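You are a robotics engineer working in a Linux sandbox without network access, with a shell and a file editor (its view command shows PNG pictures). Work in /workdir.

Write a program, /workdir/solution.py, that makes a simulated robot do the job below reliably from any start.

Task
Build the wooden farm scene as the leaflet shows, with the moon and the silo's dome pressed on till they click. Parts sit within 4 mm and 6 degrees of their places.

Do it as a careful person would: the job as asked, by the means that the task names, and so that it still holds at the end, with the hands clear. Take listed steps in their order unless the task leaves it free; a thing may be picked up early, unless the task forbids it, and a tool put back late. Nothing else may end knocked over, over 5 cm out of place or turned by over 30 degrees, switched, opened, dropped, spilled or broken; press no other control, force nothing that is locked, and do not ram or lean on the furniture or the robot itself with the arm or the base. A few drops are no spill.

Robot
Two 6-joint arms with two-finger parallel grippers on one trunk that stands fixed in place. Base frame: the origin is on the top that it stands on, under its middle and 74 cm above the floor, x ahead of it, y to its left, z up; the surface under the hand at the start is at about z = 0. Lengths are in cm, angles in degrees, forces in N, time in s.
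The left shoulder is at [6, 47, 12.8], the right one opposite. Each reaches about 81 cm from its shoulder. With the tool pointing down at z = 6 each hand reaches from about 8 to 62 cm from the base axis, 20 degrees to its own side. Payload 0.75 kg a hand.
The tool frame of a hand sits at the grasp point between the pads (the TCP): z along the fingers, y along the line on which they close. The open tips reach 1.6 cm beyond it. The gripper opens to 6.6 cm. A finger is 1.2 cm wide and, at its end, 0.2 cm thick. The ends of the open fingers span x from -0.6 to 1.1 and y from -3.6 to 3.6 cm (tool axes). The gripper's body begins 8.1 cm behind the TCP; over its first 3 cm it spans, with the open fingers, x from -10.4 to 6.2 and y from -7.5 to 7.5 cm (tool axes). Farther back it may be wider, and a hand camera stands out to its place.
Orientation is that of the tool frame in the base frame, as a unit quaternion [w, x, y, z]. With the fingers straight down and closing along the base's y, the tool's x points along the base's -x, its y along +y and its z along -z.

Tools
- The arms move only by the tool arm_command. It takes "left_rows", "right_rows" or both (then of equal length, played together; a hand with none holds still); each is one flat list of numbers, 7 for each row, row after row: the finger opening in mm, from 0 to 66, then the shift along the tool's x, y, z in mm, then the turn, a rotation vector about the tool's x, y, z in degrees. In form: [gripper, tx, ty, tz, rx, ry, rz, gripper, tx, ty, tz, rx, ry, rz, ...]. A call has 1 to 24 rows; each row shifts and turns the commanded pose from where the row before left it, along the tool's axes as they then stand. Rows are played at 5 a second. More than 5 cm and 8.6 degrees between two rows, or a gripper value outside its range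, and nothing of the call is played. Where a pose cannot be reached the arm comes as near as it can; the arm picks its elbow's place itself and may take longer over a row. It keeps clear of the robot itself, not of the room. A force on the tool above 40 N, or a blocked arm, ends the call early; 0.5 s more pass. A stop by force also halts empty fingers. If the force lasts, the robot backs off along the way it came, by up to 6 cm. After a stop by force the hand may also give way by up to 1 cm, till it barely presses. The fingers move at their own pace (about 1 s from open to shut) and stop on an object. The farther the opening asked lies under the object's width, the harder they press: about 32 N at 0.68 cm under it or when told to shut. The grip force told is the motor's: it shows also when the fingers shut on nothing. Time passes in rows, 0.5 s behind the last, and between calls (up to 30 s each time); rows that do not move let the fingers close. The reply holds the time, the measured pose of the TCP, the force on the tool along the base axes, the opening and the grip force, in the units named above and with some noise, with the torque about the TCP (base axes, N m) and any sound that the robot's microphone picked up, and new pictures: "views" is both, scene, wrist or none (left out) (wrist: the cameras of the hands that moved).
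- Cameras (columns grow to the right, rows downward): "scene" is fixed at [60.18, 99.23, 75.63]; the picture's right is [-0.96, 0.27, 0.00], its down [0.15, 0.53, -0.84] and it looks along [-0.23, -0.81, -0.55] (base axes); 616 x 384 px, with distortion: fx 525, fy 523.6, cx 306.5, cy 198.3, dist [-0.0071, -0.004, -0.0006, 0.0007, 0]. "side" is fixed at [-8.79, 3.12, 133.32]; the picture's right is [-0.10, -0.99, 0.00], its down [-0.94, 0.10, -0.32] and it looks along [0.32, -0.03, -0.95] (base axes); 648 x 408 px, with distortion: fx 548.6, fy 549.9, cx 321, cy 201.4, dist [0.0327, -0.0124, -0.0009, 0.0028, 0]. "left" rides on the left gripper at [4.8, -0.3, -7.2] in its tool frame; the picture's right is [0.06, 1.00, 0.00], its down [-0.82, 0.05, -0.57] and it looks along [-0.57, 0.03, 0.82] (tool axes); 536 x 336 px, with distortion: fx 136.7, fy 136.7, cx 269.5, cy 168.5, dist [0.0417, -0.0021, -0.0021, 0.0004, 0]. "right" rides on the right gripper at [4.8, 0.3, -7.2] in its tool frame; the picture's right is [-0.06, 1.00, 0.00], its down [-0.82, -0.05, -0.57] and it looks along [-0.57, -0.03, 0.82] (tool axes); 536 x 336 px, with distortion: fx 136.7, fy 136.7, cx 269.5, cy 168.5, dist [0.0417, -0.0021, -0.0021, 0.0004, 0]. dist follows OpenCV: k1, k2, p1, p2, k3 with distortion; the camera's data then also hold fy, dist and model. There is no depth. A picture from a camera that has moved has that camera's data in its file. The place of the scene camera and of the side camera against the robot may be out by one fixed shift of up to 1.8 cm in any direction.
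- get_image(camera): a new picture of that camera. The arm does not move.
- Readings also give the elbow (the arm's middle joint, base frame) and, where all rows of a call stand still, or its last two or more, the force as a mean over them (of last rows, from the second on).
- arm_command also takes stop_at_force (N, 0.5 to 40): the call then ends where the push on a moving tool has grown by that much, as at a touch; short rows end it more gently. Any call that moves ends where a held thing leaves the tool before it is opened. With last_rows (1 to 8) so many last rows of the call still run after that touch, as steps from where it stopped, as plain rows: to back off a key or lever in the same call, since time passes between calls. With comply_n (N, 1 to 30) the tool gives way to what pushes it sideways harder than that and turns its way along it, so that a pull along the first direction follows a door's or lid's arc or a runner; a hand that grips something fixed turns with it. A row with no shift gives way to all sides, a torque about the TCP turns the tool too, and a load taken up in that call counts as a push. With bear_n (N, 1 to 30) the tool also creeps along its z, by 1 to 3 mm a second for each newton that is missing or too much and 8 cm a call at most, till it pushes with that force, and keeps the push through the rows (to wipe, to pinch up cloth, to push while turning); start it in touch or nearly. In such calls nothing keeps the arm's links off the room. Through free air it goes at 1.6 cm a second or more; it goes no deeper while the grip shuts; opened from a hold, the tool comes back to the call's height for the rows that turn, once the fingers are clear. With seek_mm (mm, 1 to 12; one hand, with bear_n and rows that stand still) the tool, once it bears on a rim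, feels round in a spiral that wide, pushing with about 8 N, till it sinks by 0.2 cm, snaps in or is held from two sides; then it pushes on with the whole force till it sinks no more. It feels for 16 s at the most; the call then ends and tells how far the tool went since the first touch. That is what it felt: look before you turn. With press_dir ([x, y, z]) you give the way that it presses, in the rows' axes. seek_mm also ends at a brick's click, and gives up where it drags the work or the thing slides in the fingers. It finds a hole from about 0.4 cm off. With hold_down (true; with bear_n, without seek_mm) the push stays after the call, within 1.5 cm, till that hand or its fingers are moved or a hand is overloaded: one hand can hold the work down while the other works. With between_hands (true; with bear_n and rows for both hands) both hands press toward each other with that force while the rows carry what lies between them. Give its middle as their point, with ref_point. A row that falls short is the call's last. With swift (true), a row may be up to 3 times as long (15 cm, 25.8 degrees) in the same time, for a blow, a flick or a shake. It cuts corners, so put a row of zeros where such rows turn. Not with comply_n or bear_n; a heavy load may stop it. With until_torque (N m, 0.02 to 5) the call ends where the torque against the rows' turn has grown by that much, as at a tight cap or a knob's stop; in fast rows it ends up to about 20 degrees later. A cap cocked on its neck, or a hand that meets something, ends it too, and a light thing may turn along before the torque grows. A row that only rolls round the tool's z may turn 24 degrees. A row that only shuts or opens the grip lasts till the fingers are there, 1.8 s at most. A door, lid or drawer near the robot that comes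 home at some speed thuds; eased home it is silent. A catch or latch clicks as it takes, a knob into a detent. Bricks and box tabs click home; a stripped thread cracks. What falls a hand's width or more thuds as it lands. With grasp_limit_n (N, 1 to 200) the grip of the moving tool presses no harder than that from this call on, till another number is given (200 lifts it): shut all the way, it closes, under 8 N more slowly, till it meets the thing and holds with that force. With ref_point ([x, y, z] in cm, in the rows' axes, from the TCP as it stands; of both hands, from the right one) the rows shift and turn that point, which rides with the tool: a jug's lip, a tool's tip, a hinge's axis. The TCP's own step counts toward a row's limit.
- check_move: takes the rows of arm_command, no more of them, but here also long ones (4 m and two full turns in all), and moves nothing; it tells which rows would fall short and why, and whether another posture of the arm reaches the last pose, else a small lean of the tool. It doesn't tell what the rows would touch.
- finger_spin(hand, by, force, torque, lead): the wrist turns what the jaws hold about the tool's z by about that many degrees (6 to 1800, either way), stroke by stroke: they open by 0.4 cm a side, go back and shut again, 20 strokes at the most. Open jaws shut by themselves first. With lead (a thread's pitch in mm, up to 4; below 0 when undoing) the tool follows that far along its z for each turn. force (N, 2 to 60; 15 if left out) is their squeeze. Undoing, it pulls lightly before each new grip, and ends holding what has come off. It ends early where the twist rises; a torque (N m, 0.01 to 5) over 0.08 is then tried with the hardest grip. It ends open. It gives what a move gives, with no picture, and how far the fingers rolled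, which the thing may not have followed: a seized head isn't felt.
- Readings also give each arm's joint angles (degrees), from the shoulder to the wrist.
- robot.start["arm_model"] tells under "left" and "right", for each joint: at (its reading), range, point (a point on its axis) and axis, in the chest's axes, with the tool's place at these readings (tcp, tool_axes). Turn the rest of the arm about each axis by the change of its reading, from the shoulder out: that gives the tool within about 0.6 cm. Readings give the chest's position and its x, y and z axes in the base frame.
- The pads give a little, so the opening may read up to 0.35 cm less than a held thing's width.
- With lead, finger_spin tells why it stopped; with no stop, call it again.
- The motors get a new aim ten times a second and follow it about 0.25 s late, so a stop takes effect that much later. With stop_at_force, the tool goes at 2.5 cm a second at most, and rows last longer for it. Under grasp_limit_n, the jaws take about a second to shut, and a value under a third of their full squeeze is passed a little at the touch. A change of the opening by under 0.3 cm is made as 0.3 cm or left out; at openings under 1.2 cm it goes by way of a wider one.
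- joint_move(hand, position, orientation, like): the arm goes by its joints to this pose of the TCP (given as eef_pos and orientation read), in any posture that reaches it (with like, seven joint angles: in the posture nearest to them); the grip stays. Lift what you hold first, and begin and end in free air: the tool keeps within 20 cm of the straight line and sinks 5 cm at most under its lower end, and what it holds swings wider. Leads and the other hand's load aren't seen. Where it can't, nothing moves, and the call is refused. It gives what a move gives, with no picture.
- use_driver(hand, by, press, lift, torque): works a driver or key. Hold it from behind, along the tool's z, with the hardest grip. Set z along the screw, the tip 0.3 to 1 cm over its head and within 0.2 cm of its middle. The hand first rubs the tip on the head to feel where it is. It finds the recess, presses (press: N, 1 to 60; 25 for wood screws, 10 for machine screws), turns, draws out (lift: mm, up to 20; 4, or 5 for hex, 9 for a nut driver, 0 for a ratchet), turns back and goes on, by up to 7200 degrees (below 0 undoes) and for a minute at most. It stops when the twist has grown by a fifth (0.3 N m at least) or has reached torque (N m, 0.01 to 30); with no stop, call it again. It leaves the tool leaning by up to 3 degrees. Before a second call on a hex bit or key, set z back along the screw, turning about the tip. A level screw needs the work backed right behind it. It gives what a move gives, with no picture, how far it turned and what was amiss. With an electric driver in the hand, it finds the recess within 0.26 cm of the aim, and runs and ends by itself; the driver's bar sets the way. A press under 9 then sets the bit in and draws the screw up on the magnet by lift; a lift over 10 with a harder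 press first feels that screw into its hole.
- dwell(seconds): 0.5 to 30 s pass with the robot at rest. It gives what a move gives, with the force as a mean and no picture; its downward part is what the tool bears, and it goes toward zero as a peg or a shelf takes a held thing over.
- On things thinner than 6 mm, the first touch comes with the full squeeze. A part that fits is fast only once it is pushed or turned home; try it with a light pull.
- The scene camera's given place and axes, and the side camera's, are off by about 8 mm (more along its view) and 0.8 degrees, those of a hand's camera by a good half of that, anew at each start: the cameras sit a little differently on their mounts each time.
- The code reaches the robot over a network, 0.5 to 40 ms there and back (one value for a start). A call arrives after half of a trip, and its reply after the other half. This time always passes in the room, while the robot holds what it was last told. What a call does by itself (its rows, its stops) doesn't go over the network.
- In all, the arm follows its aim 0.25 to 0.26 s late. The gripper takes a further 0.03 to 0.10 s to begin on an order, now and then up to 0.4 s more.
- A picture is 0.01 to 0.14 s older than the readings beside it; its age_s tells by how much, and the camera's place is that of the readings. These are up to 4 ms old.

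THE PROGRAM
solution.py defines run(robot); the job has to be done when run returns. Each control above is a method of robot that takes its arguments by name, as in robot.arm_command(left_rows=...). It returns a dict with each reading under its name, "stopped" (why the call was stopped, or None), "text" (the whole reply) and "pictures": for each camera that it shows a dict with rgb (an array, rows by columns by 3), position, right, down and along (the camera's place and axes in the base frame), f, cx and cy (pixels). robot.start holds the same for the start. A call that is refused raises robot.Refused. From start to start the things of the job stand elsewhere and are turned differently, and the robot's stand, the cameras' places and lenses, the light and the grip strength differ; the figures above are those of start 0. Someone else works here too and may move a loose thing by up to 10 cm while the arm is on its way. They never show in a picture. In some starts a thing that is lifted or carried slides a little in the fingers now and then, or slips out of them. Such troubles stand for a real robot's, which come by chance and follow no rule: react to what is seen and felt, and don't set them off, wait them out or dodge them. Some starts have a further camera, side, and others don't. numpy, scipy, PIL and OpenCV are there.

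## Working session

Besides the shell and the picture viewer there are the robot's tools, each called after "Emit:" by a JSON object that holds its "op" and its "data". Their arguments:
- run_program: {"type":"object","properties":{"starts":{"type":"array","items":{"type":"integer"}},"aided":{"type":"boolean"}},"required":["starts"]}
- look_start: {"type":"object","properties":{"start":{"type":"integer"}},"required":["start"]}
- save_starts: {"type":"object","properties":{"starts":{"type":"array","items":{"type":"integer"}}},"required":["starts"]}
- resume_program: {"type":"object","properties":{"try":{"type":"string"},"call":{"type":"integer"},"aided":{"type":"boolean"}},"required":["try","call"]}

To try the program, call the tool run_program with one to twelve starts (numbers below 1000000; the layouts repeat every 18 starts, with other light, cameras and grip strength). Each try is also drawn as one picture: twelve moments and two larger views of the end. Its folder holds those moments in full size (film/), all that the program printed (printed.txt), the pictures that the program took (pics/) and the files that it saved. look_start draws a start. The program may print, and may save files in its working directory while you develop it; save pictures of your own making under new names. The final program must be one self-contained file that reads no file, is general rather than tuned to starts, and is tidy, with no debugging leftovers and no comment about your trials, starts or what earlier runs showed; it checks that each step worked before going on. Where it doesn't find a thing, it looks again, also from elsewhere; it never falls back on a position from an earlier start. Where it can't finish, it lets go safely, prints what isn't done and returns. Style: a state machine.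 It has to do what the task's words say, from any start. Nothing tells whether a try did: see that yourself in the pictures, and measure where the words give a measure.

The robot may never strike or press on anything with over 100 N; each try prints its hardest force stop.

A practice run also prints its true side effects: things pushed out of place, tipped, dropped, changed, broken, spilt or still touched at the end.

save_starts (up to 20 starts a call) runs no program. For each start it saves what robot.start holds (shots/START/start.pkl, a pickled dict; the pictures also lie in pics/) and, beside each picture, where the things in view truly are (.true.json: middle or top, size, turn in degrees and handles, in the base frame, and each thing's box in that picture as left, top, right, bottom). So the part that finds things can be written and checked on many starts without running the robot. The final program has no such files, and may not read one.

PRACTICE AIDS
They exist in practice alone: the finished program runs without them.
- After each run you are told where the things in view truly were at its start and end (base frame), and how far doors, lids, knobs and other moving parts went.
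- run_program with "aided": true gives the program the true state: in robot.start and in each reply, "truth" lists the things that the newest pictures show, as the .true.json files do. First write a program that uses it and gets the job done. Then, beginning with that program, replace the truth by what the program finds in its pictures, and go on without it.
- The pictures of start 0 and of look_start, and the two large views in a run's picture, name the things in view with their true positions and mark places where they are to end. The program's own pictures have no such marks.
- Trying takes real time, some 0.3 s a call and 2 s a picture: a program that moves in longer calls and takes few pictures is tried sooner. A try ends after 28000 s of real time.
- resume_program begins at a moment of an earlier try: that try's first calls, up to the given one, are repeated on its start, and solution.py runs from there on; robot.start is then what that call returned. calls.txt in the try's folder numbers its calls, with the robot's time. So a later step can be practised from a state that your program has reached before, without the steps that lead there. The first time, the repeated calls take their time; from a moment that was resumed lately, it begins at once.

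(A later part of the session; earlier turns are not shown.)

```bash
cd /workdir/dev; cat src/h_job.py
```

```text
# ---------------------------------------------------------------- the job

State = Enum("State", "CALIBRATE SURVEY CHOOSE TURN LOCATE PLAN PICK HAND_OVER SET_DOWN CARRY INSERT PRESS CLAMP RELEASE CHECK INSPECT RECOVER GIVE_UP FINISH DONE")
PATIENCE = 5


class Groping:
    """Where a seat is likely to be, around where it was seen, after the touches that missed it."""

    def __init__(self, middle=(0, 0)):
        self.spots = np.mgrid[-0.4:0.41:0.02, -0.4:0.41:0.02].transpose(1, 2, 0)
        self.odds = (1 + (norm(self.spots - middle) / 0.16) ** 2) ** -3

    def chances(self):
        chances = cv2.GaussianBlur(self.odds, (0, 0), 2.5)
        return chances / chances.max()

    def best(self):
        return self.spots.reshape(-1, 2)[self.chances().argmax()]

    def worth(self, spot):
        return self.chances().flat[norm(self.spots - spot).argmin()]

    def missed(self, spot):
        self.odds *= 1 - 0.75 * np.exp(-0.5 * (norm(self.spots - spot) / 0.06) ** 2)


class Job:
    def __init__(self, robot):
        self.scene = Scene()
        self.plinth, self.parts = self.scene.plinth, self.scene.parts
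        self.rig = Rig(robot, self.scene.bodies)
        self.arms = list(self.rig.arms.values())
        self.state, self.part, self.calibrated = State.CALIBRATE, None, False
        self.sightings, self.setbacks, self.trouble = [], Counter(), None
        self.mishaps = Setback, robot.Refused, ValueError

    def step(self):
        try:
            self.state = getattr(self, self.state.name.lower())()
        except self.mishaps as mishap:
            note("SETBACK", self.state.name, self.part and self.part.name, mishap, "" if isinstance(mishap, Setback) else traceback.format_exc()[-700:])
            self.trouble = mishap if self.state is not State.RECOVER else self.trouble
            self.setbacks[self.part] += 1
            self.state = State.RECOVER if self.setbacks[self.part] <= PATIENCE else State.GIVE_UP

    def listen(self):
        """Whether the part has been heard to click."""
        self.part.clicked |= self.rig.heard and self.part.name in CLICKING
        self.rig.heard = False
        return self.part.clicked

    @property
    def elsewhere(self):
        """By how many degrees to go round for a look, so that no two attempts see a part from the same side."""
        return (0, 30, -30, 60, -60)[self.setbacks[self.part] % 5]

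    def sight(self, arm, shots):
        self.rig.park(self.rig.other(arm))
        outward = self.outward(arm, self.plinth.centre)
        for azimuth, slant, distance, roll in shots:
            if self.rig.face(arm, self.plinth.pose[:3, 3], heading(outward + azimuth, slant), distance, roll):
                guess = sight_plinth(self.rig.view(arm), self.plinth.shape, self.plinth.pose if self.sightings else None)
                if guess:
                    first = self.plinth.pose if self.sightings else guess.pose
                    self.sightings.append((arm, arm.motors, guess.edges[0]))
                    self.plinth.pose, misses = calibrate(self.arms, self.sightings, first)
                    if misses.max() > 0.6:
                        raise Setback("the views of the plinth do not agree")
        if sum(owner is arm for owner, _, _ in self.sightings) < 2:
            raise Setback("the plinth is not found")
        note("misses", misses.max(), len(misses))

    def find_rack(self):
        scene = self.scene
        for arm, read, edges in self.sightings:
            edges.view.pose, edges.view.slack = arm.frames(read + arm.offsets)[-1] @ arm.mount, (0.04, 0.15)
        guess = sight_rack([edges.view for _, _, edges in self.sightings], self.parts, [(self.plinth.shape, self.plinth.pose)])
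        note("rack", guess.quality, len(self.sightings))
        if guess.quality < 0.3:
            raise Setback("the boards are not found")
        for body in (scene.rack, scene.mat, scene.leaflet, scene.bag):
            body.pose = guess.pose
        for name, at in RACK.items():
            self.parts[name].pose = guess.pose @ shift(*at, MAT)

    def calibrate(self):
        scene, rig = self.scene, self.rig
        patches = [green_patch(rig.view(arm, rig.robot.start["pictures"][arm.hand])) for arm in self.arms]
        area, place = max(patches, key=lambda patch: patch[0])
        self.plinth.pose = place if area > 60 and not self.setbacks else shift(35, self.elsewhere / 3, DECK)
        self.sightings = []
        for arm in self.arms[::-1]:
            self.sight(arm, [(0, 15, 31, 0), (70, 35, 34, 80), (-70, 35, 34, -80), (0, 45, 38, 20)])
        self.find_rack()
        del scene.unseen[1:]
        for arm in self.arms:
            self.sight(arm, [(0, 0, 20, -100), (90, 40, 22, 0), (-90, 40, 22, 0), (0, 30, 21, 120)])
            arm.tint = colour_cast([edges for owner, _, edges in self.sightings if owner is arm], self.plinth.pose)
        self.find_rack()
        self.calibrated = True
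        return State.SURVEY

    def sweep(self, points, most):
        """Views that show each of these points twice, as far as so many views can."""
        rig, views, others = self.rig, [], self.scene.things()
        wanted, near = np.full(len(points), 2.0), norm(points[:, None] - points) < 11
        for _ in range(most):
            cluster = near[(near @ wanted ** 2).argmax()]
            if (wanted[cluster] ** 2).sum() < 10:
                break
            spot = np.average(points[cluster], 0, wanted[cluster] ** 2)
            arm = min(self.arms, key=lambda a: norm(a.shoulder - spot))
            rig.park(rig.other(arm))
            way = heading(self.outward(arm, spot) + 50 * (-1) ** len(views) + self.elsewhere, 20)
            if rig.face(arm, spot, way, 26, shown=lambda eye: np.average(unhidden(eye, points[cluster], others), 0, wanted[cluster])):
                view = rig.view(arm)
                eye = view.pose[:3, 3]
                wanted -= view.inside(view.project(points), 20) * unhidden(eye, points, view.screens + others, 0.3) * (norm(points - eye) < 38)
                views.append(view)
            wanted = np.maximum(wanted - 0.3 * cluster, 0)
        return views

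    def survey(self):
        """Looks for the parts that have no known pose: first where they are likely to be, then all over the table."""
        scene, views = self.scene, []
        points = scene.ground(pitch=3) + 1.5 * EZ
        likely = norm((points - self.last_seen)[:, :2]) < 16 if self.part else apply(inv(scene.rack.pose), points)[:, 0] > 14
        for region, least in ((likely, PLAIN), (~likely, PLAIN), (likely, LIKE)):
            if scene.missing:
                views += self.sweep(points[region], 14)
                scene.unseen = []
                scene.identify(views, least)
        if scene.missing:
            raise Setback(f"the {scene.missing[0].name} is not found")
        return State.CHOOSE

    @staticmethod
    def outward(arm, point):
        return np.arctan2(*(point - arm.shoulder)[1::-1]) / DEG

    @property
    def due(self):
        return [part for part in self.parts.values() if not part.seated]

    def choose(self):
        """The leaflet's next part; but first the plinth has to face the robot, and nothing may be left behind it."""
        self.part, *later = self.due or [None]
        if not self.part:
            return State.INSPECT
        if self.part.name == "sky" and abs(self.scene.askew) > SQUARE:
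            self.part = next(iter(self.scene.swing()[1]), None)
        elif self.part.name == "sky":
            self.part = next((p for p in later if p.pose is not None and self.scene.shut_in(p, self.arms)), self.part)
        return State.LOCATE if self.part else State.TURN

    def find_plinth(self, views):
        """Measures the plinth anew. Returns by how many cm it has moved."""
        before = self.plinth.pose
        if not self.scene.refind_plinth(views):
            raise Setback("the plinth is not where it was")
        return norm(apply(self.plinth.pose - before, self.plinth.shape.corners)).max()

    def turn(self):
        """Takes the plinth by its back edge and slides it round, as far as one grasp allows."""
        rig, plinth = self.rig, self.plinth
        path = self.scene.swing()[0]
        arm, grasp, count = towing(self.arms, path, Obstacles(self.scene.things(plinth)))
        note("NB tow", arm.hand, count, len(path), round(180 - tilt_of(grasp)))
        rig.park(rig.other(arm))
        rig.grip(arm, WIDEST)
        if not count or not rig.travel(arm, arm.solve(plinth.pose @ grasp @ shift(z=-STAND_OFF))):
            raise Setback("there is no way to the plinth")
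        if self.find_plinth([rig.view(arm)]) > 1:
            raise Setback("the plinth has moved")
        tool = plinth.pose @ shift(y=0.28) @ grasp
        for back in (STAND_OFF, 3.5, 2.2, 1.5, 1.1, 0.5, 0):
            rig.steer(arm, tool @ shift(z=-back))
        rig.grip(arm, 0)
        note("grip", arm.width, arm.squeeze, gap(inv(plinth.pose @ grasp) @ arm.tool, np.eye(4)) / DEGS)
        for place in path[(count - 1) % 2:count:2]:
            if abs(arm.width - PLINTH_SPAN) > 0.4 or arm.tool[2, 3] > tool[2, 3] + 0.4:
                break
            rig.steer(arm, place @ grasp, blind=True)
            plinth.pose = level(arm.tool @ inv(grasp), DECK)
            note("tow", gap(place @ grasp, arm.tool) / DEGS, arm.width, arm.force)
        self.let_go(arm, PLINTH_SPAN + 0.3)
        rig.grip(arm, WIDEST)
        self.find_plinth([rig.view(arm)])
        if norm(gap(plinth.pose, path[0]) * [1, 1, 0, 0, 0, 20]) < 2:
            raise Setback("the plinth does not turn")

    def look_at(self, arm, part, way, distance=19, also=()):
        """A close view of a part from about this way, or None."""
        other = self.rig.other(arm)
        screens = self.scene.things(part) + other.bodies()
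        points = apply(part.pose, part.shape.points[::len(part.shape.points) // 30])
        if self.rig.face(arm, part.centre, way, distance, shown=lambda eye: unhidden(eye, points, screens).mean(), also=also):
            return self.rig.view(arm)

    def locate(self):
        """Measures the part from close by, and looks around if it is not where it was."""
        part, scene = self.part, self.scene
        if part.pose is None:
            return State.SURVEY
        arm = min(self.arms, key=lambda a: norm(a.shoulder - part.centre))
        self.rig.park(self.rig.other(arm))
        outward = self.outward(arm, part.centre)
        if part.name in SLOTS:
            outward = yaw_of(part.pose) + 90
        if part.name in FRONTS:
            outward += wrap(yaw_of(part.pose) + 90 - outward, 180)
        self.views = []
        for side in (45, -45, 0, 100, -100):
            self.views += filter(None, [self.look_at(arm, part, heading(outward + side + self.elsewhere / 2, 45), 15 + part.shape.radius)])
            if len(self.views) < 2:
                continue
            guess = refind(part, self.views, scene.things(part))
            note("located", resemblance(guess, part.colour), guess.change / DEGS)
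            if resemblance(guess, part.colour) < (0.3 if part.name in RACK else LIKE):
                return self.look_around()
            part.pose = guess.pose
            evidence = front_evidence(part, self.views, scene.things(part)) if part.name in FRONTS else 1
            if abs(evidence) > 0.1:
                part.pose = part.pose @ turn(EZ, 180 * (evidence < 0))
                if part is self.due[0] and part.misfit[0] < 2.5:
                    self.measure(self.views, Guess(part.shape, part.pose, (0.3, 0.3, 0.5, 4, 4, 4)))
                    if not self.listen() and part.perched:
                        return State.PRESS
                    part.seated = part.sits_right
                return State.CHOOSE if part.seated else State.PLAN
        raise Setback(f"the {part.name} cannot be seen well")

    def look_around(self):
        part, scene = self.part, self.scene
        ground = scene.ground(part)
        merit, place = search(part, self.views, ground[norm(ground - part.centre) < 15], scene.things(part))
        note("around", merit)
        self.last_seen, part.pose = part.centre, place if merit > PLAIN else None
        raise Setback(f"the {part.name} is not where it was")

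    def plan(self):
        part = self.part
        if self.listen():
            raise Setback(f"the {part.name} has clicked but is not seen at its place")
        target = self.scene.target(part)
        for arm in self.arms if part.name == "moon" and part.carrier.seated else ():
            clamp = self.clamp_stance(self.rig.other(arm), [])
            if clamp:
                target.special[arm] = target.obstacles.plus(clamp.arm.bodies(clamp.arm.solve(clamp.tool), WIDEST))
        self.way = self.scene.way(part, self.arms, target, part is not self.due[0])
        self.setbacks[part] += bool(self.way and self.way.aside)
        if not self.way or self.setbacks[part] > PATIENCE:
            raise Setback(f"no hand can bring the {part.name} to its place")
        self.take, self.put = self.way.take, self.way.put
        note("plan", self.take.arm.hand, self.put.arm.hand, self.way.aside, self.way.cost, 180 - tilt_of(self.put.tool), self.put.opening)
        return self.onward if self.scene.held else State.PICK

    @property
    def onward(self):
        return State.SET_DOWN if self.way.aside else State.HAND_OVER if self.way.between else State.CARRY

    def clamp_stance(self, arm, bodies):
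        """How this arm can get its fingers round the moon and the sky together, clear of these bodies."""
        sky = self.parts["sky"]
        station = Station([sky.pose], Obstacles(self.scene.things(sky, self.parts["moon"]) + bodies), 0 * EZ)
        found = carries([arm], grasps(sky, [(apply(MOON_PEG, 0.6 * EZ), EY, 4.2)]), [station])
        return found[0][1][0] if found else None

    def seize(self, stance):
        """Closes the fingers on the part, after a last look from just before it."""
        part, rig, arm, grasp = self.part, self.rig, stance.arm, stance.grasp
        rig.grip(arm, WIDEST)
        if not rig.travel(arm, arm.solve(part.pose @ grasp.tool @ shift(z=-STAND_OFF))):
            raise Setback(f"there is no way to the {part.name}")
        rig.steer(arm, part.pose @ grasp.tool @ shift(z=-STAND_OFF))
        guess = Guess(part.shape, part.pose, (0.3, 0.3, 0.1, 1, 1, 3), shift(*part.centre))
        fit([rig.view(arm)] + self.views, [guess], self.scene.things(part), (3, 2, 1.5))
        note("again", guess.quality, guess.edges[0].borne_out, guess.edges[0].boldness.sum(), guess.change / DEGS)
        if guess.edges[0].borne_out < 0.3 * guess.edges[0].boldness.sum():
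            raise Setback(f"the {part.name} is not where it was")
        tool = guess.pose @ grasp.tool
        rig.grip(arm, stance.opening)
        for back in (3.5, 2.2, 1.2, 0.5, 0):
            rig.steer(arm, tool @ shift(z=-back))
        rig.grip(arm, 0)
        note("grip", arm.width, arm.squeeze, gap(inv(tool) @ arm.tool, np.eye(4)) / DEGS)
< truncated lines 290-336 >
...to the other hand")
        side = giver.tool[:3, 1] * np.sign(giver.tool[:3, 1] @ (part.centre - taker.shoulder))
        self.views = list(filter(None, [self.look_at(taker, part, unit(side + 0.5 * taking.tool[:3, 2]), 17)]))
        self.find_in_hand(giver, self.views + [rig.view(giver)])
        self.seize(taking)
        self.let_go(giver, giving.opening)
        rig.park(giver)
        return State.CARRY

    def over(self, height, x=0, y=0):
        """The tool's pose with the held part this far above its seat."""
        return self.part.goal @ shift(x, y, height) @ self.spin @ inv(self.put.arm.hold)

    def carry(self):
        part, rig, arm = self.part, self.rig, self.put.arm
        self.spin = inv(part.goal) @ self.put.place
        if not rig.travel(arm, arm.solve(self.over(part.depth + 3))):
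            raise Setback(f"there is no way to the place of the {part.name}")
        for height in (2, 1.3):
            rig.steer(arm, self.over(part.depth + height))
        return State.CLAMP if part.name == "moon" else State.INSERT

    def observe(self):
        """Brings the free hand's camera to where it sees the held part and its seat."""
        part, arm = self.part, self.put.arm
        other = self.rig.other(arm)
        side = arm.tool[:3, 1] * [1, 1, 0]
        back = self.plinth.pose[:3, 1]
        way = unit(side * np.sign(side @ (back + 0.5 * unit(part.centre - other.shoulder))) + 0.4 * back - 0.8 * EZ)
        way = apply(turn(EZ, self.elsewhere), way)
        screens = self.scene.things() + arm.bodies()
        points = apply(part.pose, part.shape.points[::len(part.shape.points) // 30])
        home = arm.bodies(arm.solve(self.over(0), within=False))
        if not self.rig.face(other, (part.centre + part.pose[:3, 3]) / 2, way, 13 + 0.6 * part.shape.radius,
                             shown=lambda eye: unhidden(eye, points, screens).mean(), also=home, room=2):
            raise Setback(f"the {part.name} cannot be seen at its place")

    def find_in_hand(self, arm, views):
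        """Measures how the part lies in this hand: as before, unless the views tell otherwise. Returns a guess to refine."""
        part, others = self.part, self.scene.things()
        firm, loose = (0.12, 0.04, 0.12, 0.7, 1.2, 0.7), (0.4, 0.04, 0.4, 0.7, 5, 0.7)
        guess = best_fit(views, part.shape, [arm.tool @ arm.hold], firm, others, arm.tool)
        for reach in (0.3, 0.9):
            slides = [shift(x, 0, z) for x, z in [(0, 0), *circle(0, 0, reach, 6)]] + [turn(EY, k * 20 * reach) for k in (-2, -1, 1, 2)]
            moved = best_fit(views, part.shape, [arm.tool @ slide @ arm.hold for slide in slides], loose, others, arm.tool)
            note("stick", guess.quality, moved.quality)
            guess = moved if moved.quality > guess.quality + 0.05 else guess
            if guess.quality > 0.5:
                break
        note("in hand", guess.quality, guess.expected, gap(inv(arm.tool) @ guess.pose @ inv(arm.hold), np.eye(4)) / DEGS)
        if guess.quality < 0.35:
            raise Setback(f"the {part.name} is not seen in the hand")
        arm.hold = squared(inv(arm.tool) @ guess.pose, inv(arm.grasp.tool))
        part.pose = arm.tool @ arm.hold
        return Guess(part.shape, part.pose, firm, arm.tool)

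    def measure(self, views, guess):
        """Fits a guess of the part together with what it goes onto."""
        part, scene = self.part, self.scene
        under = {self.plinth: Guess(self.plinth.shape, self.plinth.pose, (0.4, 0.4, 0.15, 0.3, 0.3, 1))}
        under.setdefault(part.carrier, Guess(part.carrier.shape, part.carrier.pose, part.carrier.play, part.carrier.pose))
        fit(views, list(under.values()), scene.things(part, *under) + [(part.shape, part.pose)], (8, 5, 3, 3))
        fit(views, [guess, *under.values()], scene.things(part, *under), (3, 2, 1.5))
        note("measure", guess.quality, guess.change / DEGS, *[x for g in under.values() for x in (g.quality, g.change / DEGS)][-2:])
        note("pq", under[self.plinth].quality, under[self.plinth].expected, under[part.carrier].quality, under[part.carrier].expected)
        if under[self.plinth].quality < 0.4 and self.find_plinth(views) > 0.5:
            raise Setback("the plinth has moved")
        for body, found in under.items():
            scene.move(body, found.pose)
        part.pose = guess.pose

    def both_views(self):
        views = [self.rig.view(self.put.arm), self.rig.view(self.rig.other(self.put.arm))]
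        views[0].slack, views[1].slack = (0.01, 0.03), (0.1, 0.25)
        return views

    def align(self):
        """Measures, with both cameras, the held part against what it goes onto."""
        arm, views = self.put.arm, self.both_views()
        self.measure(views, self.find_in_hand(arm, views))
        arm.hold = inv(arm.tool) @ self.part.pose
        home = arm.bodies(arm.solve(self.over(0), within=False))
        if not arm.reaches(self.over(0)) or Obstacles(self.scene.things()).clearance(home, 0.1) < -0.2:
            raise Setback(f"the {self.part.name} has shifted in the fingers")

    @property
    def offset(self):
        """Where the held part is in the axes of its seat."""
        return (inv(self.part.goal) @ self.part.pose)[:3, 3]

    def hover(self, groping):
        """Brings the part just over a likely spot."""
        part, rig, arm = self.part, self.rig, self.put.arm
        spot, axes = groping.best(), part.goal[:3, :3]
        for height in (0.75, 0.45):
            rig.steer(arm, self.over(part.depth + height, *spot))
        for enough in np.linspace(0.85, 0.4, 8):
            height = self.offset[2] - part.depth
            if height < 0.02 or (enough < 0.8 and arm.lag @ axes[:, 2] < -0.25) or (height < 0.24 and groping.worth(self.offset[:2]) > enough):
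                break
            lowered = arm.solve(shift(*axes[:, 2] * 0.7 * min(0, 0.16 - height)) @ arm.tool, within=False)
            rig.follow(arm, [lowered + arm.nimble(part.pose[:3, 3]) @ axes[:, :2] @ (spot - self.offset[:2]) * 0.7])

    def sink(self):
        """Lowers the part till it bears, only lightly if that is on the rim; tells whether it is home."""
        part, rig, arm = self.part, self.rig, self.put.arm
        start, height, up = arm.tool, self.offset[2], part.goal[:3, 2]
        arm.meant = arm.q
        for aim in np.arange(max(part.depth - 0.3, height - 0.5), -0.9, -0.2):
            before = self.offset[2]
            rig.steer(arm, shift(*up * (aim - height)) @ start, blind=True)
            now = self.offset[2]
            enough = 0.3 if abs(now - part.depth + 0.01) < 0.06 else 0.45 if now < 0.2 else 0.8
            if now - aim > enough + 0.3 * (before - now > 0.05):
                break
        return self.offset[2] < (0.45 if part.name == "dome" else 0.2)

    def insert(self):
        part, rig, arm = self.part, self.rig, self.put.arm
        self.observe()
        # A sinking hand strays away from its shoulder.
        groping = Groping(0.04 * unit(apply(inv(part.goal), arm.shoulder)[:2]))
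        for _ in range(20):
            self.align()
            self.hover(groping)
            spot = self.offset
            home = self.sink()
            note("hop", spot - [0, 0, part.depth], self.offset - [0, 0, part.depth])
            if home:
                return State.RELEASE
            groping.missed((spot + self.offset)[:2] / 2)
            rig.steer(arm, shift(*part.goal[:3, 2] * (part.depth + 1.1 - self.offset[2])) @ arm.tool, blind=True)
        raise Setback(f"the {part.name} does not go in")

    def press(self):
        """Sets both fingertips on the dome and pushes, harder and harder and straight down, till it clicks."""
        part, rig = self.part, self.rig
        touches = [Grasp(shift(z=0.85) @ turn(EY, 180 + slant) @ shift(-0.3, 0, -1.3 - TIP), (None, EY, 1.3), abs(slant) / 8)
                   for slant in range(-12, 13, 4)]
        found = carries(self.arms, touches, [Station(part.goal @ part.turns, Obstacles(self.scene.things(part)), 0 * EZ)])
        if not found:
            raise Setback("no hand can press on the dome")
        arm, home = found[0][1][0].arm, found[0][1][0].tool
        rig.park(rig.other(arm))
        if not rig.travel(arm, arm.solve(home @ shift(z=-STAND_OFF))):
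            raise Setback("there is no way to the dome")
        rig.grip(arm, touches[0].width)
        for height in (3.5, 2.2, 1.4, 0.9, 0.5):
            rig.steer(arm, shift(z=height) @ home)
        while not self.listen() and arm.lag[2] > -9 and arm.force[2] < 35 and norm(gap(home, arm.tool)[:3]) < 0.9:
            drift = gap(home, arm.tool)
            rig.steer(arm, nudge(arm.frames(arm.meant)[-1], 0.7 * drift * [1, 1, 0, 1, 1, 1] - [0, 0, 0.4, 0, 0, 0]), blind=True)
            note("press", gap(arm.tool, home)[:3], arm.lag, arm.force, arm.width)
        note("NB snap" if part.clicked else "NB no snap", round(arm.lag[2], 1), arm.force[2])
        for height in (0.5, 2, STAND_OFF):
            rig.steer(arm, shift(z=height) @ home, blind=True)
        rig.grip(arm, WIDEST)
        if not part.clicked:
            raise Setback("the dome does not click")
        return State.CHECK

    def clamp(self):
        """The free hand squeezes the moon and the sky together, so that the plinth feels no push."""
        part, rig, arm = self.part, self.rig, self.put.arm
        helper = rig.other(arm)
        self.observe()
        self.align()
        rig.steer(arm, self.over(part.depth + 0.9))
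        stance = self.clamp_stance(helper, arm.bodies(arm.solve(self.over(0), within=False)))
        if not stance or not rig.travel(helper, helper.solve(stance.tool @ shift(z=-8))):
            raise Setback("the free hand cannot get round the moon")
        note("clamp", stance.cost, 180 - tilt_of(stance.tool), stance.grasp.tool[:3, 3])
        for back in (8, 5, 3, 1.5, 0.6, 0):
            rig.steer(helper, stance.tool @ shift(z=-back))
        groping = Groping()
        for _ in range(20):
            self.align()
            self.hover(groping)
            spot = self.offset
            for opening in (2.9, 2.5, 2.12):
                rig.grip(helper, opening)
            note("hop", spot - [0, 0, part.depth], helper.width)
            if helper.width < 2.25:
                rig.grip(arm, arm.grasp.width + 0.6)
                rig.grip(helper, 0)
                note("clamped" if self.listen() else "NB no snap", helper.width, helper.squeeze)
                if self.listen():
                    break
                rig.grip(arm, 0)
            groping.missed(spot[:2])
            rig.grip(helper, stance.opening)
            rig.steer(arm, self.over(part.depth + 0.9), blind=True)
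        else:
            raise Setback("the moon does not click")
        rig.grip(helper, 5)
        for back in (1, 3, 5, 8):
            rig.steer(helper, stance.tool @ shift(z=-back))
        return State.RELEASE

    def release(self):
        self.let_go(self.put.arm, self.put.opening)
        self.scene.held = None
        return State.CHECK

    def check(self):
        part, views = self.part, self.both_views()
        guess = best_fit(views, part.shape, [part.goal @ self.spin, part.pose], (0.3, 0.3, 0.5, 4, 4, 4), self.scene.things(part))
        self.measure(views, guess)
        note("CHECK", guess.quality, self.offset, *part.misfit)
        if not self.listen() and part.perched:
            return State.PRESS
        if guess.quality < 0.35 or not part.sits_right:
            raise Setback(f"the {part.name} does not sit right")
        part.seated = True
        return State.CHOOSE

    def inspect(self):
        """Looks over the finished scene; a part that is no longer at its place becomes due again."""
        rig, scene, views = self.rig, self.scene, []
        for arm in self.arms:
            rig.park(rig.other(arm))
            for azimuth, slant in ((self.outward(arm, self.plinth.centre), 45), (yaw_of(self.plinth.pose) + 90, 25)):
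                if rig.face(arm, self.plinth.centre + 4 * EZ, heading(azimuth, slant), 24):
                    views.append(rig.view(arm))
        self.find_plinth(views)
        for part in self.parts.values():
            guess = Guess(part.shape, part.pose, part.play, part.pose)
            fit(views, [guess], scene.things(part), (3, 2, 1.5))
            note("NB final" if guess.quality < 0.45 else "final", part.name, guess.quality, guess.expected, gap(inv(part.goal) @ guess.pose, np.eye(4)) / DEGS)
            part.seated = part.clicked or guess.quality > 0.25 or guess.expected < 15
            if not part.seated:
                self.part = part
                raise Setback(f"the {part.name} is no longer at its place")
        return State.FINISH

    def recover(self):
        """Backs the hands out after a step that did not work, and takes the job up again."""
        rig, part = self.rig, self.part
        for arm in self.arms:
            if arm.load and (self.listen() or not arm.holding):
                arm.load, self.last_seen = None, part.centre
        holders = [arm for arm in self.arms if arm.load]
        if self.scene.held and not holders:
            self.scene.held = None
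        for arm in sorted(self.arms, key=lambda a: a in holders):
            if rig.obstacles(arm).clearance(arm.bodies(hold=arm.carried)) < 1:
                if arm in holders and (len(holders) == 1 or arm is self.put.arm):
                    rig.steer(arm, arm.tool, blind=True)
                    self.lift(arm, 2.5 * (part.goal[:3, 2] if part.misfit[0] < 3 else EZ))
                else:
                    self.let_go(arm, arm.width + 0.8)
        if self.calibrated:
            self.scene.refind_plinth([rig.view(arm) for arm in self.arms])
        if part:
            return State.PLAN if holders else State.LOCATE
        return State.SURVEY if self.calibrated else State.CALIBRATE

    def give_up(self):
        """Says what is left, and sets down what is held: in a clearing, or else on what lies under it."""
        print(f"Stopped because {self.trouble}. Not done: {', '.join(part.name for part in self.due) or 'the last look'}.")
        with contextlib.suppress(*self.mishaps):
            self.recover()
            way = self.scene.held and self.scene.way_out(self.part, self.arms)
            if way:
                self.put = way.put
                self.set_down()
        for arm in self.arms:
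            with contextlib.suppress(*self.mishaps):
                while arm.load and arm.lag[2] > -0.8:
                    self.rig.steer(arm, shift(z=-0.5) @ arm.frames(arm.meant)[-1], blind=True)
            with contextlib.suppress(*self.mishaps):
                if arm.load:
                    self.let_go(arm, arm.width + 1)
        return State.FINISH

    def finish(self):
        for arm in 2 * self.arms:
            with contextlib.suppress(*self.mishaps):
                self.rig.park(arm)
        return State.DONE
```

```bash
cd /workdir/dev; sed -n 286,340p src/h_job.py; cat src/g_scene.py
```

```text
        for back in (3.5, 2.2, 1.2, 0.5, 0):
            rig.steer(arm, tool @ shift(z=-back))
        rig.grip(arm, 0)
        note("grip", arm.width, arm.squeeze, gap(inv(tool) @ arm.tool, np.eye(4)) / DEGS)
        if abs(arm.width - grasp.width + 0.1) > 0.4:
            raise Setback(f"the fingers did not close on the {part.name}")
        arm.load, arm.grasp, arm.hold = part, grasp, squared(inv(arm.tool) @ guess.pose, inv(grasp.tool))
        self.scene.held = part

    def let_go(self, arm, opening):
        self.rig.steer(arm, arm.tool, blind=True)
        self.rig.grip(arm, opening)
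        arm.load, tool = None, arm.tool
        for back in (0.5, 1.5, 3, STAND_OFF):
            if arm.reaches(tool @ shift(z=-back)):
                self.rig.steer(arm, tool @ shift(z=-back))

    def lift(self, arm, way):
        tool = arm.frames(arm.meant)[-1]
        for share in (0.12, 0.3, 0.5, 1):
            self.rig.steer(arm, shift(*way * share) @ tool, blind=True)

    def pick(self):
        arm = self.take.arm
        self.rig.park(self.rig.other(arm))
        self.part.pose = self.take.place
        self.seize(self.take)
        self.lift(arm, LIFT)
        return self.onward

    def set_down(self):
        part, rig, arm = self.part, self.rig, self.put.arm
        tool = self.put.place @ inv(arm.hold)
        if not rig.travel(arm, arm.solve(shift(*LIFT) @ tool)):
            raise Setback(f"there is no way to a free spot for the {part.name}")
        for height in (2, 1, 0.5):
            rig.steer(arm, shift(z=height) @ tool)
        for height in np.arange(0.2, -1.3, -0.2):
            rig.steer(arm, shift(z=height) @ tool, blind=True)
            note("down", arm.lag)
            if arm.lag[2] < -0.4:
                break
        self.let_go(arm, self.put.opening)
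        self.scene.held = None
        return State.CHOOSE

    def hand_over(self):
        part, rig, (giving, taking) = self.part, self.rig, self.way.between
        giver, taker = giving.arm, taking.arm
        if not rig.travel(giver, giver.solve(giving.place @ inv(giver.hold))):
            raise Setback("there is no way to the other hand")
        side = giver.tool[:3, 1] * np.sign(giver.tool[:3, 1] @ (part.centre - taker.shoulder))
        self.views = list(filter(None, [self.look_at(taker, part, unit(side + 0.5 * taking.tool[:3, 2]), 17)]))
        self.find_in_hand(giver, self.views + [rig.view(giver)])
        self.seize(taking)


# ---------------------------------------------------------------- what stands where

SQUARE = 8
BUILDING_SITE = np.array([33, 0.5, DECK])


class Scene:
    """What is known of the things on the table. unseen is room that has not been looked at yet."""

    def __init__(self):
        self.plinth = Body(plinth_shape())
        self.parts = kit(self.plinth)
        self.rack, self.mat, self.leaflet, self.bag = (Body(shape) for shape in (rack_shape(), *table_things()))
        self.fixed, self.held = fixtures(), None
        self.unseen = [(Shape().box(width, depth, 0, height, "table", at).done(50), np.eye(4)) for *at, width, depth, height in
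                       ((40, 0, 72, 80, 10), (80, 0, 40, 200, 30), (45, 0, 60, 90, 17), (25, -66, 120, 10, 80))]

    def things(self, *without):
        known = [self.plinth, self.rack, self.mat, self.leaflet, self.bag, *self.parts.values()]
        return self.fixed + [(b.shape, b.pose) for b in known if b.pose is not None and b is not self.held and b not in without]

    def bodies(self):
        return self.things() + self.unseen

    @property
    def missing(self):
        return [part for part in self.parts.values() if part.pose is None]

    def move(self, body, place):
        """Notes a new pose for a body and for all that is seated on it."""
        for part in self.parts.values():
            if part.seated and part.carrier is body:
                self.move(part, place @ inv(body.pose) @ part.pose)
        body.pose = place

    def refind_plinth(self, views):
        """Fits the plinth, with all that stands on it, where it was or else round about; tells whether it is found."""
        plinth, built = self.plinth, [part for part in self.parts.values() if part.seated]
        whole, others = Shape(), self.things(plinth, *built)
        for body in (plinth, *built):
            whole.join(body.shape, inv(plinth.pose) @ body.pose)
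        guesses = [best_fit(views, whole.done(), [level(plinth.pose, DECK)], (1, 1, 0.03, 0.1, 0.1, 5), others)]
        for x, y in [(0, 0), *circle(0, 0, 5, 6), *circle(0, 0, 10, 12)] if guesses[0].quality < 0.55 else ():
            guesses.append(Guess(whole, shift(x, y) @ guesses[0].first, (3, 3, 0.03, 0.1, 0.1, 15)))
            fit(views, guesses[-1:], others, (30, 20, 12, 8, 5, 3, 2, 1.5), 3)
        best = max(guesses, key=lambda guess: guess.quality)
        note("plinth", guesses[0].quality, best.quality, gap(best.pose, plinth.pose) / DEGS)
        found = best.quality > LIKE and best.expected > 80
        if found:
            self.move(plinth, best.pose)
        return found

    def ground(self, *without, pitch=0.7):
        """Points of the table, the mat and the plinth on which nothing is known to stand."""
        points = np.mgrid[3:68:pitch, -52:48:pitch, 0:1].reshape(3, -1).T
        points[:, 2] = MAT * (self.mat.shape.solids[0].distance(apply(inv(self.mat.pose), points + EZ * MAT / 2)) < 0)
        points[self.plinth.shape.solids[0].distance(apply(inv(self.plinth.pose), points + EZ)) < 0, 2] = DECK
        return points[distance(points + 0.8 * EZ, self.things(*without)) > 0.3]

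    def identify(self, views, least):
        """Finds in these views the parts that have no pose, the plainest first."""
        found, fresh = {part: (1, None) for part in self.missing}, set()
        while found:
            part = max(found, key=lambda p: max(found[p][0], least * (p not in fresh)))
            merit, place = found[part]
            if part not in fresh:
                found[part] = search(part, views, self.ground(), self.things())
                fresh.add(part)
            elif merit < least:
                break
            else:
                note("found", part.name, merit, len(views), place[:3, 3], round(tilt_of(place)))
                part.pose = found.pop(part)[1]
                fresh = {p for p in fresh & set(found) if found[p][0] > 0.7 and norm(apply(found[p][1], p.shape.centre) - part.centre) > 3}

    def clearings(self, part):
        """Poses in which a part would rest free on level ground, not behind the plinth, the roomiest first."""
        points = self.ground(part, pitch=3)
        room = distance(points + EZ, self.things(part, self.mat)[1:]) - part.shape.radius
        mat = self.mat.shape.solids[0]
        rim = np.abs((np.abs(apply(inv(self.mat.pose), points) - mat.centre) - (mat.high - mat.centre))[:, :2].max(1))
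        merit = np.minimum(room, 5) - norm(points - (28, -24, 0)) / 12
        x, y, z = apply(inv(self.plinth.pose), points).T
        swept = np.minimum(np.hypot(x, y), norm(points - BUILDING_SITE)) < self.plinth.shape.radius + part.shape.radius + 2
        barred = swept if abs(self.askew) > SQUARE else (z > -1) | ((y > 8) & (np.abs(x) < 22))
        merit[(room < 1.5) | (rim < part.shape.radius) | barred] = -np.inf
        spots = []
        while len(spots) < 4 and np.isfinite(merit.max()):
            spots.append(points[merit.argmax()])
            merit[norm(points - spots[-1]) < 7] = -np.inf
        stable = rests(part)[1:2] if part.name in HOLES else rests(part)[:None if tilt_of(part.pose) > 45 else 1]
        return [shift(*spot) @ turn(EZ, yaw) @ rest for rest in stable for spot in spots for yaw in range(0, 360, 15)]

    @property
    def askew(self):
        """By how many degrees the plinth has to turn to face the same way as the boards."""
        return wrap(yaw_of(self.rack.pose) - yaw_of(self.plinth.pose))

    def swing(self):
        """The poses through which the plinth best slides to face the robot, and the loose parts that are in its way."""
        def room(body, yaw, centres):
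            skin = apply(body.pose, np.vstack([solid.skin for solid in body.shape.solids]))
            local = (skin[skin[:, 2] < DECK + 1, None] - centres) @ turn(EZ, yaw)[:3, :3]
            return norm(np.maximum(np.abs(local[..., :2]) - self.plinth.shape.solids[0].high[:2], 0)).min(0, initial=9)

        start = self.plinth.pose
        spots = start[:3, 3] + np.mgrid[-9:10, -9:10, 0:1].reshape(3, -1).T
        steps = norm(spots[:, None] - spots)
        steps[steps > 1.5] = np.inf
        yaws = yaw_of(start) + np.pad(np.linspace(0, self.askew, int(abs(self.askew) / 5) + 2), 5, "edge")
        cost, before = np.where(norm(spots - start[:3, 3]) < 0.5, 0, np.inf), []
        for yaw in yaws:
            before.append((cost + steps).argmin(1))
            cost = (cost + steps).min(1)
            for name, body in (("rack", self.rack), *self.parts.items()):
                cost += (200 if name in ("rack", *RACK) else 20 if name in HOLES else 6) * np.maximum(0, 1 - room(body, yaw, spots) / 2.5) ** 2
        chain = [(cost + norm(spots - BUILDING_SITE) ** 2).argmin()]
        for links in before[:0:-1]:
            chain.insert(0, links[chain[0]])
        blocking = [part for part in self.parts.values() if min(room(part, yaw, spots[[k]]) for yaw, k in zip(yaws, chain)) < 1]
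        return [shift(*spots[k]) @ turn(EZ, yaw) for yaw, k in zip(yaws, chain)], blocking

    def target(self, part):
        """The part's seat, amid the things as they will stand when its turn has come."""
        earlier = [p for p in itertools.takewhile(lambda p: p is not part, self.parts.values()) if not p.seated]
        obstacles = Obstacles(self.things(part, *earlier) + [(p.shape, p.goal) for p in earlier])
        return Station(part.goal @ part.turns, obstacles, part.goal[:3, 2] * (part.depth + 1.5))

    def shut_in(self, part, arms):
        """Whether the sky, once it stands, would make this part hard to take."""
        x, y, _ = apply(inv(self.plinth.pose), part.centre)
        if part.name in SLOTS or abs(x) > 18 or y < 8:
            return False
        target = self.target(part)
        found = carries(arms, grasps(part), [Station(part.pose @ part.turns, target.obstacles, LIFT), target])
        return not found or found[0][0] > (7 if part.name in HOLES else 4.5)

    def way(self, part, arms, target, early):
        """The best way to bring a part, resting or held, to the target or first to a clearing; if early, only to a clearing."""
        def each_pinch(station, most):
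            return sum((carries([arm], [g for g in options if g.pinch is pinch], [station], most)
                        for arm in arms for pinch in part.pinches), [])

        options, obstacles = grasps(part), Obstacles(self.things(part))
        source = Station(part.pose @ part.turns, obstacles, LIFT)
        holds = [Hold(arm, Grasp(inv(arm.hold), arm.grasp.pinch)) for arm in arms if arm.load]
        if early:
            ways = []
        elif holds:
            ways = [Way(cost, hold, put) for hold in holds for cost, (put,) in carries([hold.arm], [hold.grasp], [target])]
        else:
            ways = [Way(cost, *stances) for cost, stances in carries(arms, options, [source, target])]
        for most, bearable in ((10, 7), (200, 11)):
            if all(way.cost > bearable for way in ways):
                takes, puts = [(0, [hold]) for hold in holds] or each_pinch(source, most), each_pinch(target, most)
                for cost, (take, *between, put) in [] if early else relay(takes, puts, MEETINGS @ shift(*-part.shape.centre), obstacles, True):
                    ways.append(Way(cost, take, put, between))
                for cost, (take, put, *_) in [] if part.name in SLOTS else relay(takes, puts, self.clearings(part), obstacles, False):
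                    ways.append(Way(cost + 1, take, put, aside=True))
        if not ways and (early or holds):
            return self.way_out(part, arms)
        return min(ways, key=lambda way: way.cost, default=None)

    def way_out(self, part, arms):
        """Any way to bring a part, resting or held, to a clearing."""
        obstacles = Obstacles(self.things(part))
        stations, options = [Station([shift(z=0.4) @ T for T in self.clearings(part)], obstacles, LIFT)], grasps(part)
        if self.held:
            arms = [arm for arm in arms if arm.load]
            options = [Grasp(inv(arm.hold), arm.grasp.pinch) for arm in arms]
        else:
            stations.insert(0, Station(part.pose @ part.turns, obstacles, LIFT))
        return next((Way(cost, stances[0], stances[-1], aside=True) for cost, stances in carries(arms, options, stations)), None)
```

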